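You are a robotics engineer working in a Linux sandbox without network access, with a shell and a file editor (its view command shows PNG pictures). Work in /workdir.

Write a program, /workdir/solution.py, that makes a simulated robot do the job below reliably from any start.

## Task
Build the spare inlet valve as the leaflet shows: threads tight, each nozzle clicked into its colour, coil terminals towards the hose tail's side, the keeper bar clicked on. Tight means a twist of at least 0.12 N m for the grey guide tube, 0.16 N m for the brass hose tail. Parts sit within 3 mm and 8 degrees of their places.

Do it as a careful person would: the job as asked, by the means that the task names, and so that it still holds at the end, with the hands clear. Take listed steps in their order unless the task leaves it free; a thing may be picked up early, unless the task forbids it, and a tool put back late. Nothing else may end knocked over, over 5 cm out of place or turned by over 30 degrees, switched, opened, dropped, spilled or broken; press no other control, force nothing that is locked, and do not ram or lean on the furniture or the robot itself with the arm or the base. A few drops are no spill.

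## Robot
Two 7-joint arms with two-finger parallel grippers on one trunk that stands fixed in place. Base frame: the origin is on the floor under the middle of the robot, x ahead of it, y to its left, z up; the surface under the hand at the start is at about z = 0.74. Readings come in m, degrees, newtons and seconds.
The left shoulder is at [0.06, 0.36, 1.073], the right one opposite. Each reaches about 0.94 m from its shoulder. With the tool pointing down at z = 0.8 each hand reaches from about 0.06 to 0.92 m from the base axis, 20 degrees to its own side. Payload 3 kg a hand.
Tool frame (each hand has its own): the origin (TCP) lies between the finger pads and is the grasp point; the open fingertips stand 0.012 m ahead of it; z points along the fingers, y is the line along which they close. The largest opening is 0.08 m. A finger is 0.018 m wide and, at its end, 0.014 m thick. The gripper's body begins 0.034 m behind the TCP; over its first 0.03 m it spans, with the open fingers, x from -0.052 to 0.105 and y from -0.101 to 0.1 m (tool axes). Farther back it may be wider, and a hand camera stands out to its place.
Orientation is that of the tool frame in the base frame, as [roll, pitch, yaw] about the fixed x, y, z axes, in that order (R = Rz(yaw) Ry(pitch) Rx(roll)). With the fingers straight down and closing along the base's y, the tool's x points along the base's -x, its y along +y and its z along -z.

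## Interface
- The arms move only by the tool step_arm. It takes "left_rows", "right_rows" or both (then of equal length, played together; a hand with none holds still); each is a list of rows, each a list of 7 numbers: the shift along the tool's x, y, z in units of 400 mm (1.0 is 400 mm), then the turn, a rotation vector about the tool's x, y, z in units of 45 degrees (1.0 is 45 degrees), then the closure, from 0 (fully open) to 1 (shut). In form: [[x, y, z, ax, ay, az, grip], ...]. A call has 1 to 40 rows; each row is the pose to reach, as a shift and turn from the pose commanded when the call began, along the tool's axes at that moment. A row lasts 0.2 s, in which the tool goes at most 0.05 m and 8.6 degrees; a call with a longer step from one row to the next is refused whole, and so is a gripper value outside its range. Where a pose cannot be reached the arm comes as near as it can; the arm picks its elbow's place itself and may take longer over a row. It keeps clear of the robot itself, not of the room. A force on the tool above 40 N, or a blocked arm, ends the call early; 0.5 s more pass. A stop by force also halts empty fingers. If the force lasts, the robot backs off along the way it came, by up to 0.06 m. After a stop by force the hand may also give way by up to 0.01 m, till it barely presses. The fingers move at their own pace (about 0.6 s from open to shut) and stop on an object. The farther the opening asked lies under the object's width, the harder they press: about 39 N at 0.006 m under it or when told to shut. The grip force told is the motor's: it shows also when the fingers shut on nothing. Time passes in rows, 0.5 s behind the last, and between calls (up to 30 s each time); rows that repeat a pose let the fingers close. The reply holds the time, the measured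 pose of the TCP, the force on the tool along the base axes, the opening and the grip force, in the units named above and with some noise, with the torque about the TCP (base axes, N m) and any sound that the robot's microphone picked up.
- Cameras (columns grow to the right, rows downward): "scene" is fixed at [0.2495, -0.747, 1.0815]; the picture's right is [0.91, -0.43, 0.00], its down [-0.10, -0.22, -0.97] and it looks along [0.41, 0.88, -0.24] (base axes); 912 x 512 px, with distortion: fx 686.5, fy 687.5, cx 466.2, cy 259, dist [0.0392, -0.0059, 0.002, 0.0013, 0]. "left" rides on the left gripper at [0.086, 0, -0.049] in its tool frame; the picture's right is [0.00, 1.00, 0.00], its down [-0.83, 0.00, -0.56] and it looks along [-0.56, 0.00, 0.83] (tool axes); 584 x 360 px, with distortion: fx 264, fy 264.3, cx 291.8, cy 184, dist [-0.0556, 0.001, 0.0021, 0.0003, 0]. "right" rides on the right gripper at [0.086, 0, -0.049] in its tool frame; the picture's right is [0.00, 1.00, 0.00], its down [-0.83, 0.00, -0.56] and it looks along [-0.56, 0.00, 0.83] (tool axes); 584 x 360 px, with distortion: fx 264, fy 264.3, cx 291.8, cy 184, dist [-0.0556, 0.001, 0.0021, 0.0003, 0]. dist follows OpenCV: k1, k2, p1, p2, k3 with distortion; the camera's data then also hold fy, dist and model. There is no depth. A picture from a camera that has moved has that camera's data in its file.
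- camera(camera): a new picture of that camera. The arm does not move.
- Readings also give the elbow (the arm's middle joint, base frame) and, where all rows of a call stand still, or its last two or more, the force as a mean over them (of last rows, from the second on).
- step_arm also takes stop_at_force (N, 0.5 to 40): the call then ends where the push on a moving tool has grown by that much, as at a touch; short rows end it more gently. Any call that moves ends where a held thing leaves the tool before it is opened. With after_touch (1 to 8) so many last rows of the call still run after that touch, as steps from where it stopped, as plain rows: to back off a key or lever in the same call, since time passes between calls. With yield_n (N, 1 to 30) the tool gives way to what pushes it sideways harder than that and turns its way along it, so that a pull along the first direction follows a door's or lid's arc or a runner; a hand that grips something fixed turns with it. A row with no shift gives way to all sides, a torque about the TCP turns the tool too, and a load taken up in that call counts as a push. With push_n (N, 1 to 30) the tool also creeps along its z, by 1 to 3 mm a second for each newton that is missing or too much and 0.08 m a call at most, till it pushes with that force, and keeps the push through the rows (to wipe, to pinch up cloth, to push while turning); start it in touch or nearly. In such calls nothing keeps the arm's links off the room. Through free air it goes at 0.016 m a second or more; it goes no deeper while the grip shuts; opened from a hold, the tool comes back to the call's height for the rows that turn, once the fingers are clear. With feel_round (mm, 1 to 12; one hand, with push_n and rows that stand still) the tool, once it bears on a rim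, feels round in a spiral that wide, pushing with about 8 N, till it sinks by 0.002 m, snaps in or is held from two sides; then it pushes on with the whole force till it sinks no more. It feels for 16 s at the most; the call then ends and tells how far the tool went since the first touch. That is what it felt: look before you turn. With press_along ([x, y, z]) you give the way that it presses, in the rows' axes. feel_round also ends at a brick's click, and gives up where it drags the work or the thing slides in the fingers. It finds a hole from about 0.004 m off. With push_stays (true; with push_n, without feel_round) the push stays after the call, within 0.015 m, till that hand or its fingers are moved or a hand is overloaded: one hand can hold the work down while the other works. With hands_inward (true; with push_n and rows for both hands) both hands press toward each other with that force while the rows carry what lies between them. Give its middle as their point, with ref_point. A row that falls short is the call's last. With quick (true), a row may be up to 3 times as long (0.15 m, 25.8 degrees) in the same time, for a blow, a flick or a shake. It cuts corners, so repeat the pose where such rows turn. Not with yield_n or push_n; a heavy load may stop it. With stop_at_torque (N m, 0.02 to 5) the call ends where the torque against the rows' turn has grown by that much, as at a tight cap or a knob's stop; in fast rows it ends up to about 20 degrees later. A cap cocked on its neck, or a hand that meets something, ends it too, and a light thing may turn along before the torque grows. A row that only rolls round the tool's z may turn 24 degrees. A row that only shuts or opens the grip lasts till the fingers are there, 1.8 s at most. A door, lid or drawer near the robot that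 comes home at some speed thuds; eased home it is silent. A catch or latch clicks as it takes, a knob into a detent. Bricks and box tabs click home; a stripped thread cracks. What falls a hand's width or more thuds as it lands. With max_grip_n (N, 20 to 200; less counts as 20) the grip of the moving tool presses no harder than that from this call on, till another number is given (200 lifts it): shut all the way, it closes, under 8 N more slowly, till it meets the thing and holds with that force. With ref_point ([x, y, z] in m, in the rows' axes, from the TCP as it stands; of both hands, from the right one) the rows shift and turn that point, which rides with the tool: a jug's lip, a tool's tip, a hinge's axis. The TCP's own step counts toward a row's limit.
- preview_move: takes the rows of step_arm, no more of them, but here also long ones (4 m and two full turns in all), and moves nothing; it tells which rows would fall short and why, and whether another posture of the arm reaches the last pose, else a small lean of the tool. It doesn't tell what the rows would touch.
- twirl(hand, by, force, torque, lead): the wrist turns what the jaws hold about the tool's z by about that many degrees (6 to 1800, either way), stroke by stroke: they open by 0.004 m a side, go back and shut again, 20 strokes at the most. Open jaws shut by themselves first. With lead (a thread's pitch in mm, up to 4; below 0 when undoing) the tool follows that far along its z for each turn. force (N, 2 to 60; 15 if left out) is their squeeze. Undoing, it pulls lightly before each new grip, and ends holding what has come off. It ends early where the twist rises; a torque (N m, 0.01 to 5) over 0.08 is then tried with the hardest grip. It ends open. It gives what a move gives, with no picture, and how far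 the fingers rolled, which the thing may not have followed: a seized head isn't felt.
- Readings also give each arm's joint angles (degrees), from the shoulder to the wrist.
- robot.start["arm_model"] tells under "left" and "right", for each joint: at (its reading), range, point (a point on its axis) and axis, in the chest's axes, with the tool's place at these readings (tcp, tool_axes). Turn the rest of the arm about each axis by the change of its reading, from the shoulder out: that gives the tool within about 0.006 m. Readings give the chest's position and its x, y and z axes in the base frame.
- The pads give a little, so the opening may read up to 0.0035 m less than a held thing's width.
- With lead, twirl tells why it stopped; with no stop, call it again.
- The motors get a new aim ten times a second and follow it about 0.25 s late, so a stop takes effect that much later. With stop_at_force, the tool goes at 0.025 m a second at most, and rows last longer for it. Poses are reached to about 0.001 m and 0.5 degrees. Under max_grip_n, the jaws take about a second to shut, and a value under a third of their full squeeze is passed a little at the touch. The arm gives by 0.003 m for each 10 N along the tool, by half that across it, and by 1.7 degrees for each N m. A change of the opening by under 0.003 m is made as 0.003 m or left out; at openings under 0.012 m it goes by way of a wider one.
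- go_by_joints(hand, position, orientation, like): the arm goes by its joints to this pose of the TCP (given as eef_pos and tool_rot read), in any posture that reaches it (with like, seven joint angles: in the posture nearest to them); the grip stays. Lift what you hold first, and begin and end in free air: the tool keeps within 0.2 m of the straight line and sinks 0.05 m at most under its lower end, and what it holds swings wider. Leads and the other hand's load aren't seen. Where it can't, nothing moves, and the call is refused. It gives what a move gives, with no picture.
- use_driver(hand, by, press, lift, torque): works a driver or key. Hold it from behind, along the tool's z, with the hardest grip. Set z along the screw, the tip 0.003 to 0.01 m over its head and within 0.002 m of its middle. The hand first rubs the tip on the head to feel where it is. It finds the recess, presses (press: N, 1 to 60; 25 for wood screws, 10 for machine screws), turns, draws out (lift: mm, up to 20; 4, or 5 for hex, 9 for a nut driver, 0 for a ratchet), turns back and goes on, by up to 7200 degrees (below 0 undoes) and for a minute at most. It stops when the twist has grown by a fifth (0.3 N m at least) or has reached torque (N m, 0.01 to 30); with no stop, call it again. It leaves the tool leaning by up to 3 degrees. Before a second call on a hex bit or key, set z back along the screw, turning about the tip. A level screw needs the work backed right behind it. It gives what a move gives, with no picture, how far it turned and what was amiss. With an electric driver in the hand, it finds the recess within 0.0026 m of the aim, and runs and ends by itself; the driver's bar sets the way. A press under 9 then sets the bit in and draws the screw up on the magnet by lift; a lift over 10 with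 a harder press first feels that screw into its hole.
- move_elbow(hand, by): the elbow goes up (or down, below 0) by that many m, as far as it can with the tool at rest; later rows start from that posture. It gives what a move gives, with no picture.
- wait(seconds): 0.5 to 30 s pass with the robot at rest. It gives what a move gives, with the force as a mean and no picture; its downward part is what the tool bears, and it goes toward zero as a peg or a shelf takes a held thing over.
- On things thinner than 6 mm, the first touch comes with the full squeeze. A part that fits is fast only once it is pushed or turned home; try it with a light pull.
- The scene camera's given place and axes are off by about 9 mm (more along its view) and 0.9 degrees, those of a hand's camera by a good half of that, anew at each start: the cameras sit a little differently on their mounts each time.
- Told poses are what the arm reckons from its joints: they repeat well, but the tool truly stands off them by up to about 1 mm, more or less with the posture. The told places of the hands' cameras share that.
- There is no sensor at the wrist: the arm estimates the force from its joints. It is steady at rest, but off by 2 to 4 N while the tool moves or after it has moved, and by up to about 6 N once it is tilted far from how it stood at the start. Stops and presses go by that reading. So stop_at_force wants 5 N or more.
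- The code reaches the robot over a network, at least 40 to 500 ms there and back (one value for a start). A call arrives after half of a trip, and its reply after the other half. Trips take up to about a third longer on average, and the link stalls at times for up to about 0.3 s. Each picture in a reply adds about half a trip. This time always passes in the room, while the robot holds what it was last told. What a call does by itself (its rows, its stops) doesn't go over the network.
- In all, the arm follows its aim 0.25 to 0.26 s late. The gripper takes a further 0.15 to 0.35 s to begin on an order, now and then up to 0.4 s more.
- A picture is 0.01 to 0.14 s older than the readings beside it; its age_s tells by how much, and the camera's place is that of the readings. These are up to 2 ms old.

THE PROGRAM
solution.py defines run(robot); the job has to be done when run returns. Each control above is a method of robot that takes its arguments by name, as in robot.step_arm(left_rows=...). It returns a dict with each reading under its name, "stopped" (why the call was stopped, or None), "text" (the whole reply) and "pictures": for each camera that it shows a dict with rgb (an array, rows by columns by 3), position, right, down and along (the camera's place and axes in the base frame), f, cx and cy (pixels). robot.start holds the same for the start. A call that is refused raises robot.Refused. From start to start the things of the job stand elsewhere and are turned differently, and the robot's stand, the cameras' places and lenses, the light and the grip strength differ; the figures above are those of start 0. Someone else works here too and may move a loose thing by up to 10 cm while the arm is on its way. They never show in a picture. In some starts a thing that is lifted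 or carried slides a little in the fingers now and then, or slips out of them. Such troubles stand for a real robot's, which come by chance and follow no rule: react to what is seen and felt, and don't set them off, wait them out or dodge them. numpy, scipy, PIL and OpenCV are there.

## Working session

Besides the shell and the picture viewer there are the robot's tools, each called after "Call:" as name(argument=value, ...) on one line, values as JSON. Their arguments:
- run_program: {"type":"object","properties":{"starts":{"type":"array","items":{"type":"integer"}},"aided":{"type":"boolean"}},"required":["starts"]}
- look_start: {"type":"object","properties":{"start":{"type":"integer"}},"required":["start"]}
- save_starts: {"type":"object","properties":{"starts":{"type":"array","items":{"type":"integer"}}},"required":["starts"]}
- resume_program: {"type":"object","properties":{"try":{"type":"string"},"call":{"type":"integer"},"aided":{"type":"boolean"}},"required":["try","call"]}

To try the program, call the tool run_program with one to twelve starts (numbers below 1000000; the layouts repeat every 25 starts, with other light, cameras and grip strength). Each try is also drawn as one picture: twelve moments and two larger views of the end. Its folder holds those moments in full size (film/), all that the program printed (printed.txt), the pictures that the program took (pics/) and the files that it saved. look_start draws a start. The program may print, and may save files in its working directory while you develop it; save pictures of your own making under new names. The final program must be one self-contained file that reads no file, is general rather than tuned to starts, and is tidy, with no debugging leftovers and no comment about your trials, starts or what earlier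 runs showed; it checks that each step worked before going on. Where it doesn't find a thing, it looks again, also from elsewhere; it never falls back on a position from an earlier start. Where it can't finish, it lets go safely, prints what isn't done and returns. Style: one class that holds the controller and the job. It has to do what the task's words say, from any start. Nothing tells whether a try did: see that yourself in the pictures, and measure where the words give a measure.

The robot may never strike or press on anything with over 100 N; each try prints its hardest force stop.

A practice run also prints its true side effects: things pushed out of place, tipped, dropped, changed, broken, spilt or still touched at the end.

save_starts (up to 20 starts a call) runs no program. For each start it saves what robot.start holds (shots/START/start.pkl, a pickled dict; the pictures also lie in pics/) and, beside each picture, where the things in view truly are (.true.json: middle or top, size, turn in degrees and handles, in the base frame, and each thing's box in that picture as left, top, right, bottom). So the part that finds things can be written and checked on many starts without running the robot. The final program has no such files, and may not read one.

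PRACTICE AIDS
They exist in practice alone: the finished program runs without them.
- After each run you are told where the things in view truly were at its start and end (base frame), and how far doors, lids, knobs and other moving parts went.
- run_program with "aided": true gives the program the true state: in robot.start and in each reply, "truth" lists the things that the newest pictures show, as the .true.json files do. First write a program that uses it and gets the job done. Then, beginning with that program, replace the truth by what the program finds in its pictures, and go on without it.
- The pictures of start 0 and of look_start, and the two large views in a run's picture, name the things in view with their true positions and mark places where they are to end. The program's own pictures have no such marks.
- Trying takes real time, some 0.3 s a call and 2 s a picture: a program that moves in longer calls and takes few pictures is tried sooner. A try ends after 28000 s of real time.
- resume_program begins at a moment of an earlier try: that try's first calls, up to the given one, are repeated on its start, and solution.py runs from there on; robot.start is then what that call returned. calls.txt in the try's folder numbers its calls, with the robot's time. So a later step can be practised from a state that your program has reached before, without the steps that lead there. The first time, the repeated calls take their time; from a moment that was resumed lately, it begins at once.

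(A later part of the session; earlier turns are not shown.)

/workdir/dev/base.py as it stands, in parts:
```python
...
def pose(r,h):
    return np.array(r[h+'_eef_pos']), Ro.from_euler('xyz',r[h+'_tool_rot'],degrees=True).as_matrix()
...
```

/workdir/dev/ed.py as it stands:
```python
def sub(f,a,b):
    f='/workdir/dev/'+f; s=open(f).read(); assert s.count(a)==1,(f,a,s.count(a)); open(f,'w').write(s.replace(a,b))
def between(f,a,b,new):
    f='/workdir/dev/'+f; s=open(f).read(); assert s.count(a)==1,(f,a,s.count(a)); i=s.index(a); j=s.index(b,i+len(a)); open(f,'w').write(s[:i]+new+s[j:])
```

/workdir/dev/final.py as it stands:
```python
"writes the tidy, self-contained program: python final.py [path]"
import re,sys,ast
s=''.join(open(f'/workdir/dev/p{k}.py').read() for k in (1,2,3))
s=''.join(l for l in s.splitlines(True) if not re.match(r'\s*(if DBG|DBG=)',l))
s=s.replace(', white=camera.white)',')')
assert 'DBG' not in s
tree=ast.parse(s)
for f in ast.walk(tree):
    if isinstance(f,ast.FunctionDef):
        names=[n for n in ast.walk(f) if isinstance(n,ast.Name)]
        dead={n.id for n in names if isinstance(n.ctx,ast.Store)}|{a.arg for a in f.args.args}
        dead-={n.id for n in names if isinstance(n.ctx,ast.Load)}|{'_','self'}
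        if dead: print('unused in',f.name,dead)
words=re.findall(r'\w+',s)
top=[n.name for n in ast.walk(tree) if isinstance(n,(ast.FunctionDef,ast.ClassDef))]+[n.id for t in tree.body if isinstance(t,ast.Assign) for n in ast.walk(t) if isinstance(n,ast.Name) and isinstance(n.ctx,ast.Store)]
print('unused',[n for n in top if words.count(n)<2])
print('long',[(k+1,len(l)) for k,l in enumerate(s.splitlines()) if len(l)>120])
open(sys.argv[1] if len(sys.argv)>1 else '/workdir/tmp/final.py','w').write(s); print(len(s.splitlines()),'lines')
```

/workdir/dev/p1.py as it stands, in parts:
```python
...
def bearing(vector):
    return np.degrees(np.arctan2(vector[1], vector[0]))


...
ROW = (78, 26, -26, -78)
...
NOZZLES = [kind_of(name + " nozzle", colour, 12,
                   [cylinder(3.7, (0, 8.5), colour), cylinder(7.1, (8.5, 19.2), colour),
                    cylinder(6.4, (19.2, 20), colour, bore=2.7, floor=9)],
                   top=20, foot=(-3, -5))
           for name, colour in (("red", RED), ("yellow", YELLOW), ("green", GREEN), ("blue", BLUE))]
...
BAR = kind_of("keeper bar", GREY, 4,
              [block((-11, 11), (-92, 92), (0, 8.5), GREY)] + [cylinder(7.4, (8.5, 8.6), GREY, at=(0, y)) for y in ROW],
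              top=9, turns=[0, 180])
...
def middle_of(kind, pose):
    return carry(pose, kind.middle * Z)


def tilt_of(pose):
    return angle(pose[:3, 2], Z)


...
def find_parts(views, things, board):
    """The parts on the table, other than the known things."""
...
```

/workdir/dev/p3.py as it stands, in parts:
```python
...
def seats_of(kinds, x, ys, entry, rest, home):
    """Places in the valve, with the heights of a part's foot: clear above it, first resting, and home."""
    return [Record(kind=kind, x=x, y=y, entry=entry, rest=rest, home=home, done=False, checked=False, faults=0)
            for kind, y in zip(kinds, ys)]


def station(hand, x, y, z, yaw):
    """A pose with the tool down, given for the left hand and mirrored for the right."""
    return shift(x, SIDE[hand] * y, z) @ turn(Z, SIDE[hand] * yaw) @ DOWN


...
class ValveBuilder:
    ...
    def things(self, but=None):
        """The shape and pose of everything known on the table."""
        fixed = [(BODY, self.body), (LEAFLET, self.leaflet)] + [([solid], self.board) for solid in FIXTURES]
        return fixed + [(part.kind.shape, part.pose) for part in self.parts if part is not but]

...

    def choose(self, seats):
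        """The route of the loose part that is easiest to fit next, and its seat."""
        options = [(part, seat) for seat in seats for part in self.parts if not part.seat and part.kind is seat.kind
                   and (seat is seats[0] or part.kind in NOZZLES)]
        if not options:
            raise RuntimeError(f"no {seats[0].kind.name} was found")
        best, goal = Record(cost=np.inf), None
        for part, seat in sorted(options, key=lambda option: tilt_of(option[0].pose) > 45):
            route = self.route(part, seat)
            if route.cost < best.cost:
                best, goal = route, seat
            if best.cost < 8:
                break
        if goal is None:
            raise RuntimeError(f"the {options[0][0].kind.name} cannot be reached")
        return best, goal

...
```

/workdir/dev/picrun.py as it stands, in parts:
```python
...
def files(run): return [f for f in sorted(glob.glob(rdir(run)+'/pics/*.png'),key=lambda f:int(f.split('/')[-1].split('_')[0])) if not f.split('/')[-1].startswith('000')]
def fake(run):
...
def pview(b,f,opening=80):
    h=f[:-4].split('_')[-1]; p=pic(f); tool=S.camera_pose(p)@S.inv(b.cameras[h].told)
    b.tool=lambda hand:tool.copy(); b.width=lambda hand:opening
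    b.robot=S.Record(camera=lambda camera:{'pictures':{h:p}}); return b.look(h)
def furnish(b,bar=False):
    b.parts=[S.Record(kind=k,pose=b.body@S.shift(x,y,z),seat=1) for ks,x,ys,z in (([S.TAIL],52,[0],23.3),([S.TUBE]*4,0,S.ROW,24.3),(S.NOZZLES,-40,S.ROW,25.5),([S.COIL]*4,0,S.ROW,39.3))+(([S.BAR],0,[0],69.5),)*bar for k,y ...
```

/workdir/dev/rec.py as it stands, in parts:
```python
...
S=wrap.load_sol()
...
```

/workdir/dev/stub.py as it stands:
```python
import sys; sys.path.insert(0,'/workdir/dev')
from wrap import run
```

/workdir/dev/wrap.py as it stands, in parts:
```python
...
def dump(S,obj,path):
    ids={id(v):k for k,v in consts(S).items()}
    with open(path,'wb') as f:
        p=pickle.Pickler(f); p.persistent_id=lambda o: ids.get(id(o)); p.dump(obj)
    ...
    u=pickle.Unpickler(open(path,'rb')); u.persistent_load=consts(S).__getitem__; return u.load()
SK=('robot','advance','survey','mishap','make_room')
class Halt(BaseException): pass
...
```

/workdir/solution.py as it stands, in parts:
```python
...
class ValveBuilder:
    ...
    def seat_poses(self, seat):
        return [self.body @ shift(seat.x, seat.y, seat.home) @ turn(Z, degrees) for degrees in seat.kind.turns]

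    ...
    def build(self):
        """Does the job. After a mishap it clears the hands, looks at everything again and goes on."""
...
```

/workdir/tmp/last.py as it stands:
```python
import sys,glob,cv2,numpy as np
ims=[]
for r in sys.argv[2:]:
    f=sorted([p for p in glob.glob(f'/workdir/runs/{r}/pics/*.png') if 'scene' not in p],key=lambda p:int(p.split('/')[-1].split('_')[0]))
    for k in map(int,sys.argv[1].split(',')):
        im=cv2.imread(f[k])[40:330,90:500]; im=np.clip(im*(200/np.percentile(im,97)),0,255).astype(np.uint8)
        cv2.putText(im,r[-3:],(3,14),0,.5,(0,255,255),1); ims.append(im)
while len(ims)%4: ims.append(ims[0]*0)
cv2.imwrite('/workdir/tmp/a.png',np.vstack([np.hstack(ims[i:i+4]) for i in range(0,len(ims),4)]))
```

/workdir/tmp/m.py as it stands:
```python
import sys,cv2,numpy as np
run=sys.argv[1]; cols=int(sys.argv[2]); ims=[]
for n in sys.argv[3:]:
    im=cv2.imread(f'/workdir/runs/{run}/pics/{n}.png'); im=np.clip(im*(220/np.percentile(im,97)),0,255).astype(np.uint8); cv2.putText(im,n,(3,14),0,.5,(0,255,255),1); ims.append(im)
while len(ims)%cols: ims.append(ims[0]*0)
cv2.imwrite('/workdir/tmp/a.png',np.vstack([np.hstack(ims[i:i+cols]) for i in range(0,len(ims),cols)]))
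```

```bash
cd /workdir; python tmp/m.py 035_start126 2 583_right 586_right 605_right 647_right; python -c "
import cv2; a=cv2.imread('/workdir/tmp/a.png'); cv2.imwrite('/workdir/tmp/a.png',cv2.resize(a,None,fx=.85,fy=.85))"; sed -n '532,541p' runs/035_start126/calls.txt | tr '\n' '|'; sed -n '/^def rough_grasps/,/^def /p;/^def bite/,/^def /p' dev/p2.py; grep -n "^LEANS\|^ATTITUDES\|^FINE" -A1 dev/p2.py
```

```text
532 1315.8 s camera|533 1320.6 s step_arm|534 1322.6 s step_arm|535 1323.7 s step_arm|536 1325.2 s step_arm|537 1327.5 s step_arm|538 1331.8 s step_arm|539 1334.0 s go_by_joints|540 1339.3 s step_arm|541 1339.6 s camera|def rough_grasps(part):
    """Tool poses in a part's frame that close on it any way round, each with a cost."""
    attitudes, poses, costs = turn(Z, bearing(part.pose[:3, 2])) @ ATTITUDES, [], []
    for share, aside in itertools.product(np.linspace(0, 1, 9), (0, -4, 4, -7, 7)):
        spot = carry(part.pose, share * part.kind.length * Z)
        tools = inv(part.pose) @ shift(*spot) @ attitudes @ shift(aside, 0, -PAD)
        askew = np.degrees(np.arcsin(np.minimum(abs(tools[:, 2, 1]), 1)))
        poses.append(tools)
        costs.append(np.minimum(askew, 95 - askew) / 6 + (aside / 3.5) ** 2 + abs(share - 0.5) * 4)
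    return np.concatenate(poses), np.concatenate(costs)


def bite(kind, grasp):
def bite(kind, grasp):
    """The width of the part between the pads, the middle of that width and the length on which both pads bear."""
    local = carry(inv(grasp), kind.skin)
    local = local[(abs(local[:, 0]) < 9) & (local[:, 2] > -6) & (local[:, 2] < 12)]
    if not len(local):
        return 0, 0, 0
    ys = local[:, 1]
    bearing_on = [local[(edge < 0.6) & (local[:, 2] < 9.6), ::2] for edge in (ys - ys.min(), ys.max() - ys)]
    return np.ptp(ys), (ys.min() + ys.max()) / 2, min(norm(np.ptp(spots, axis=0)) if len(spots) else 0
                                                      for spots in bearing_on)


def fits_part(kind, grasp, width):
15:FINE_SPINS = np.array([*SPINS, *(turn(Z, half + more) for half in (0, 180) for more in (-10, -5, 5, 10))])
16:LEANS = np.array([0, -5, 5, -10, 10, -15, 15, -22, 22, -30, 30])
17:ATTITUDES = np.array([turn(Z, yaw) @ turn(Y, pitch) @ turn(X, roll) @ DOWN for yaw in range(0, 360, 10)
18-                      for pitch in (0, -8, 8, *range(-35, -14, 4), *range(15, 36, 4)) for roll in (0, -7, 7, -14, 14)])
```

View /workdir/tmp/a.png

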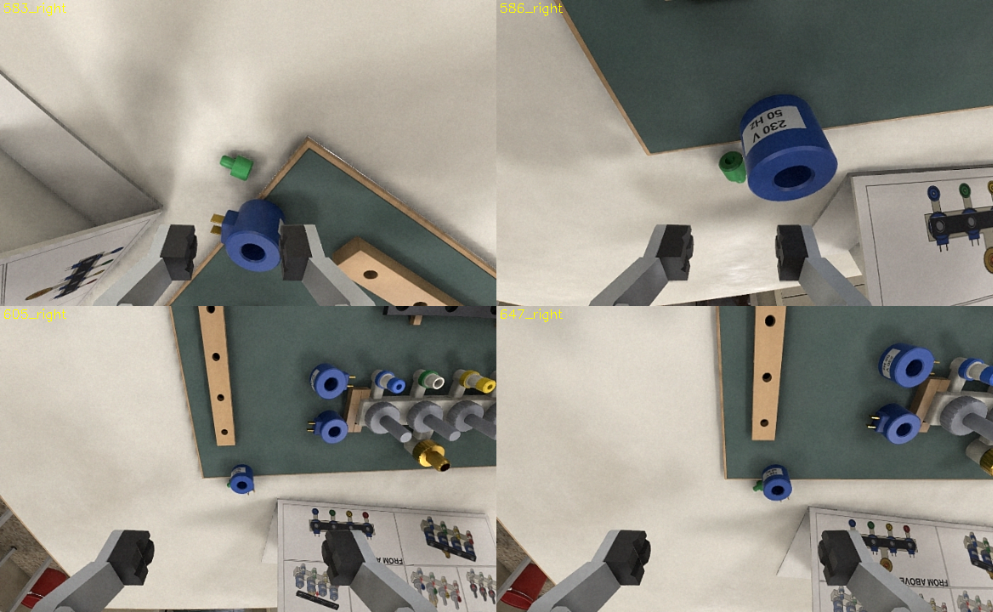

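```bash
cd /workdir/dev; python - <<'E'
from ed import *
sub('p3.py','''    def choose(self, seats):
        """The route of the loose part that is easiest to fit next, and its seat."""''','''    def clearance(self, part):
        """The route that takes the nearest loose neighbour away from a part that cannot be reached."""
        def gap(other):
            return norm(middle_of(other.kind, other.pose) - middle_of(part.kind, part.pose))

        for other in sorted(self.parts, key=gap):
            if other is not part and not other.seat and other.kind is not BAR and gap(other) < 120:
                route = self.route(other, None)
                if np.isfinite(route.cost):
                    return route
        raise RuntimeError(f"the {part.kind.name} cannot be reached")

    def choose(self, seats):
        """The route of the loose part that is easiest to fit next, with its seat, or else of one that is in the way."""''')
sub('p3.py','''        if goal is None:
            raise RuntimeError(f"the {options[0][0].kind.name} cannot be reached")
        return best, goal''','''        return (best, goal) if goal else (self.clearance(options[0][0]), None)''')
E
cat > t_x.py <<'E'
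from picrun import *
run='035_start126'
b=fake(run); b.bias={h:np.zeros(3) for h in S.SIDE}
furnish(b); b.parts=[p for p in b.parts if p.kind is not S.COIL and p.kind.name!='green nozzle']
fs=[f for f in files(run) if 595<=int(f.split('/')[-1].split('_')[0])<=611]
vs=[pview(b,f) for f in fs]
P=S.find_parts(vs,b.things(),b.board); b.parts+=P
for p in P: print(p.kind.name,S.middle_of(p.kind,p.pose),round(S.tilt_of(p.pose)),round(S.bearing(p.pose[:3,2])))
b.aim={h:S.station(h,480,470,960,0) for h in S.SIDE}
del b.tool,b.width,b.robot
wrap.dump(S,vars(b),'/workdir/tmp/b126.pkl')
seat=S.seats_of([S.NOZZLES[2]],S.PORT_X,[S.ROW[2]],45,31,25.5)[0]
def show(r):
    if np.isinf(r.cost): print('NONE'); return
    pk=r.hold.giver or r.hold; print(pk.part.kind.name,round(r.cost,1),pk.hand,'rough'*pk.rough,'handover'*bool(r.hold.giver),r.pose[:3,3])
    return pk
for k in range(3):
    t=time.time(); r,s=b.choose([seat]); pk=show(r); print(round(time.time()-t))
    if r.seat: break
    pk.part.pose=r.pose; pk.part.moves+=1
E
python t_x.py
```

```text
keeper bar [644.1 -40.8 763.3] 0 92
coil [ 719.2 -183.9  765.5] 0 -150
coil [ 599.9 -287.   765.6] 0 -18
coil [ 776.1 -170.7  765.5] 0 146
coil [ 854.1 -288.1  765.5] 0 -178
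green nozzle [ 875.2 -302.5  747.4] 84 129
coil 15.4 right   [634.2 139.8 751. ]
4
green nozzle 32.0 right rough  [628.1  79.5 758.1]
4
green nozzle 7.6 right  handover [719.  -66.3 776.5]
1
```

```bash
cd /workdir/dev; python - <<'E'
from ed import *
sub('wrap.py',"    if st:\n        b=S.","    if not st and 'left' not in px.start.get('pictures',{}): px.start=dict(px.start,pictures={h:robot.camera(camera=h)['pictures'][h] for h in('left','right')})\n    if st:\n        b=S.")
E
cat > pr_126.py <<'E'
ts=b.take_stock
def take_stock(views):
    if not b.parts:
        for step in b.steps[:5]:
            for seat in step:
                if seat.kind.name!='green nozzle':
                    seat.done=True; seat.checked=step is not b.steps[4]
                    b.parts.append(S.Record(kind=seat.kind,pose=b.seat_poses(seat)[0],seat=seat,moves=0))
    ts(views)
b.take_stock=take_stock
b.build()
E
echo '{"mishaps":5,"probe":"/workdir/dev/pr_126.py"}' > cfg.json; cp stub.py ../solution.py
```

```text
(no output)
```

Call:
resume_program(try="035_start126", call=539)

```text
start 126: the program ran to its end; ended at 1362 s after 21 calls; force stops 0; side effects: none; picture: runs/036_start126/film.png
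truly, at the start (base frame, m): diaphragm plunger middle [0.567, -0.053, 0.747], turned 78.0 degrees; blue solenoid coil middle [0.593, -0.284, 0.766], turned 71.0 degrees; diaphragm plunger middle [0.681, 0.03, 0.764], turned -139.0 degrees; blue solenoid coil middle [0.718, -0.176, 0.766], turned -2.0 degrees; diaphragm plunger middle [0.859, 0.14, 0.764], turned -146.0 degrees; blue solenoid coil middle [0.859, -0.284, 0.766], turned -64.0 degrees; diaphragm plunger middle [0.559, 0.081, 0.747], turned -48.0 degrees; blue solenoid coil middle [0.775, -0.177, 0.766], turned 176.0 degrees; orange inlet strainer middle [0.628, 0.081, 0.765], turned 121.0 degrees; grey guide tube middle [0.575, 0.263, 0.757], turned -76.0 degrees; red flow nozzle middle [0.733, -0.399, 0.747], turned -123.0 degrees; grey guide tube middle [0.698, 0.195, 0.779], turned -90.0 degrees; yellow flow nozzle middle [0.583, -0.334, 0.747], turned 5.0 degrees; grey guide tube middle [0.785, 0.213, 0.764], turned 30.0 degrees; green flow nozzle middle [0.888, -0.309, 0.747], turned -77.0 degrees; grey guide tube middle [0.845, 0.28, 0.758], turned -112.0 degrees
truly, at the end (base frame, m): blue solenoid coil middle [0.593, -0.284, 0.766], turned 71.0 degrees; blue solenoid coil middle [0.718, -0.176, 0.766], turned -2.0 degrees; blue solenoid coil middle [0.859, -0.284, 0.766], turned -64.0 degrees; blue solenoid coil middle [0.775, -0.177, 0.766], turned 176.0 degrees; grey guide tube middle [0.758, -0.014, 0.803], turned -166.0 degrees; red flow nozzle middle [0.718, 0.038, 0.787], turned 30.0 degrees; grey guide tube middle [0.758, 0.038, 0.803], turned -151.0 degrees; yellow flow nozzle middle [0.718, -0.014, 0.787], turned -12.0 degrees; grey guide tube middle [0.758, -0.118, 0.803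], turned 2.0 degrees; green flow nozzle middle [0.875, -0.304, 0.747], turned -142.0 degrees; grey guide tube middle [0.758, -0.066, 0.803], turned 27.0 degrees; blue flow nozzle middle [0.718, -0.118, 0.787], turned 3.0 degrees; brass hose tail middle [0.81, -0.04, 0.794], turned -59.0 degrees; black keeper bar middle [0.643, -0.04, 0.763], turned -90.0 degrees; inlet valve body middle [0.766, -0.04, 0.769], turned -90.0 degrees; inlet valve work board middle [0.728, -0.04, 0.751], turned -90.0 degrees
 line 16, in dump
    p=pickle.Pickler(f); p.persistent_id=lambda o: ids.get(id(o)); p.dump(obj)
                                                                   ~~~~~~^^^^^
_pickle.PicklingError: Can't pickle <function take_stock at 0x7f572d30e340>: attribute lookup take_stock on __main__ failed

mishaps 1 done 0 real 26 MB 190
```

```bash
cd /workdir; cut -c1-140 runs/036_start126/log.txt | grep -v "^#" | head; sed -n '/^def calibrate_on_body/,/^def refine/p' dev/p1.py; grep -E "^body" runs/031_start*/log.txt | cut -c1-80 | head -6
```

```text
[112, 112]
leaflet 44.21
body right [758.44 -39.93 750.83] 0.27
Mishap: the right camera did not find the valve body.
Traceback (most recent call last):
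  File "/workdir/runs/036_start126/sol.py", line 1847, in build
    self.survey()
    ~~~~~~~~~~~^^
  File "/workdir/runs/036_start126/sol.py", line 1230, in survey
    raise RuntimeError(f"the {hand} camera did not find the valve body")
def calibrate_on_body(views, body):
    """Refines one camera's mount and the body's pose on the edges of the body and the finger pads."""
    mount = views[0].mount
    for reach in (6, 5, 4, 3, 3, 2, 2, 2, 1.5, 1.5, 1.5):
        damping = np.diag([0.5] * 3 + [5] * 3 + [0.5, 0.5, 1e9 if reach > 2 else 0.5, 1e9, 1e9, 5])
        slopes, offsets, weights = [], [], []
        for view in views:
            jaws = [(fingers(view.opening), view.tool)]
            for shape, pose, screens in ((BODY, body, jaws), (pads(view.opening), view.tool, [])):
                points, pulls, found, trust = edge_terms(view, shape, pose, screens, reach)
                own = -levers(carry(inv(view.tool), points), pulls @ view.tool[:3, :3], mount[:3, 3])
                slopes.append(np.c_[own, levers(points, pulls, body[:3, 3]) * (shape is BODY)])
                offsets.append(found)
                weights.append(trust * (1 if shape is BODY else 0.3))
        slopes, offsets, weights = np.vstack(slopes), np.concatenate(offsets), np.concatenate(weights)
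        step = np.linalg.solve(slopes.T @ (slopes * weights[:, None]) + damping, slopes.T @ (weights * offsets))
        mount[:] = nudged(mount, step[:6])
        body = nudged(body, step[6:])
    return body, weights.mean()


def refine(shape, guess, sights, doubt, reaches=(2.5, 2, 1.5, 1.5, 1.5), frame=None):
runs/031_start40/log.txt:body right [657.87 -89.72 750.82] 0.55
runs/031_start40/log.txt:body left [657.88 -89.86 751.09] 0.51
runs/031_start42/log.txt:body right [708.13  59.76 750.9 ] 0.5
runs/031_start42/log.txt:body left [708.21  59.57 751.2 ] 0.54
runs/031_start44/log.txt:body right [608.06 -39.81 751.07] 0.5
runs/031_start44/log.txt:body left [608.47 -39.58 751.18] 0.53
```

```bash
cd /workdir/dev; sed -i "s/SK=('robot',/SK=('robot','take_stock',/" wrap.py; sed -i '1i cb=S.calibrate_on_body\nS.calibrate_on_body=lambda *a:(cb(*a)[0],0.5)' pr_126.py; head -3 pr_126.py; cat ../solution.py
```

```text
cb=S.calibrate_on_body
S.calibrate_on_body=lambda *a:(cb(*a)[0],0.5)
ts=b.take_stock
import sys; sys.path.insert(0,'/workdir/dev')
from wrap import run
```

Call:
resume_program(try="035_start126", call=539)

```text
start 126: the program ran to its end; ended at 1863 s after 208 calls; force stops 0; side effects: none; picture: runs/037_start126/film.png
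truly, at the start (base frame, m): diaphragm plunger middle [0.567, -0.053, 0.747], turned 78.0 degrees; blue solenoid coil middle [0.593, -0.284, 0.766], turned 71.0 degrees; diaphragm plunger middle [0.681, 0.03, 0.764], turned -139.0 degrees; blue solenoid coil middle [0.718, -0.176, 0.766], turned -2.0 degrees; diaphragm plunger middle [0.859, 0.14, 0.764], turned -146.0 degrees; blue solenoid coil middle [0.859, -0.284, 0.766], turned -64.0 degrees; diaphragm plunger middle [0.559, 0.081, 0.747], turned -48.0 degrees; blue solenoid coil middle [0.775, -0.177, 0.766], turned 176.0 degrees; orange inlet strainer middle [0.628, 0.081, 0.765], turned 121.0 degrees; grey guide tube middle [0.575, 0.263, 0.757], turned -76.0 degrees; red flow nozzle middle [0.733, -0.399, 0.747], turned -123.0 degrees; grey guide tube middle [0.698, 0.195, 0.779], turned -90.0 degrees; yellow flow nozzle middle [0.583, -0.334, 0.747], turned 5.0 degrees; grey guide tube middle [0.785, 0.213, 0.764], turned 30.0 degrees; green flow nozzle middle [0.888, -0.309, 0.747], turned -77.0 degrees; grey guide tube middle [0.845, 0.28, 0.758], turned -112.0 degrees
truly, at the end (base frame, m): blue solenoid coil middle [0.766, -0.014, 0.805], turned -90.0 degrees; blue solenoid coil middle [0.765, -0.066, 0.805], turned -88.0 degrees; blue solenoid coil middle [0.765, 0.038, 0.805], turned -90.0 degrees; blue solenoid coil middle [0.765, -0.118, 0.805], turned -91.0 degrees; grey guide tube middle [0.758, -0.014, 0.803], turned -166.0 degrees; red flow nozzle middle [0.719, 0.038, 0.787], turned 30.0 degrees; grey guide tube middle [0.759, 0.038, 0.803], turned -151.0 degrees; yellow flow nozzle middle [0.719, -0.014, 0.787], turned -12.0 degrees; grey guide tube middle [0.758, -0.118, 0.803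], turned 2.0 degrees; green flow nozzle middle [0.718, -0.066, 0.787], turned -136.0 degrees; grey guide tube middle [0.758, -0.066, 0.803], turned 27.0 degrees; blue flow nozzle middle [0.718, -0.118, 0.787], turned 3.0 degrees; brass hose tail middle [0.81, -0.04, 0.794], turned -59.0 degrees; black keeper bar middle [0.758, -0.04, 0.825], turned -90.0 degrees
mishaps 0 done 19 real 672 MB 270
```

```bash
cd /workdir; grep -E "^route|Mishap|built" runs/037_start126/log.txt | cut -c1-110; echo '{"mishaps":8}' > dev/cfg.json; for k in 1 2 3; do cp dev/p$k.py dev/p$k.038; done; python dev/final.py /workdir/solution.py; cp solution.py dev/final_v5.py; diff dev/final_v4.py solution.py; python tmp/last.py -2 $(for s in 118 119 120 121 122 123 124 125 127; do echo 035_start$s; done)
```

```text
route coil [ 853.01 -287.44  751.17] 0.0 13.63 right   
route green nozzle [ 880.84 -312.36  746.98] 89.54 27.38 right rough  
route green nozzle [624.9   81.77 758.78] 91.34 5.05 right  handover seat
route coil [633.46 140.68 751.23] 0.0 2.46 left   seat
route coil [ 599.37 -286.11  751.3 ] 0.0 5.01 right   seat
route coil [ 718.35 -183.22  751.16] 0.0 4.44 right   seat
route coil [ 775.46 -170.17  751.21] 0.0 7.27 right   seat
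route keeper bar [643.15 -39.94 759.39] 0.0 2.41 right   seat
The valve is built.
unused ['__init__']
long []
1841 lines
1679a1680,1691
>     def clearance(self, part):
>         """The route that takes the nearest loose neighbour away from a part that cannot be reached."""
>         def gap(other):
>             return norm(middle_of(other.kind, other.pose) - middle_of(part.kind, part.pose))
> 
>         for other in sorted(self.parts, key=gap):
>             if other is not part and not other.seat and other.kind is not BAR and gap(other) < 120:
>                 route = self.route(other, None)
>                 if np.isfinite(route.cost):
>                     return route
>         raise RuntimeError(f"the {part.kind.name} cannot be reached")
> 
1681c1693
<         """The route of the loose part that is easiest to fit next, and its seat."""
---
>         """The route of the loose part that is easiest to fit next, with its seat, or else of one that is in the way."""
1693,1695c1705
<         if goal is None:
<             raise RuntimeError(f"the {options[0][0].kind.name} cannot be reached")
<         return best, goal
---
>         return (best, goal) if goal else (self.clearance(options[0][0]), None)
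```

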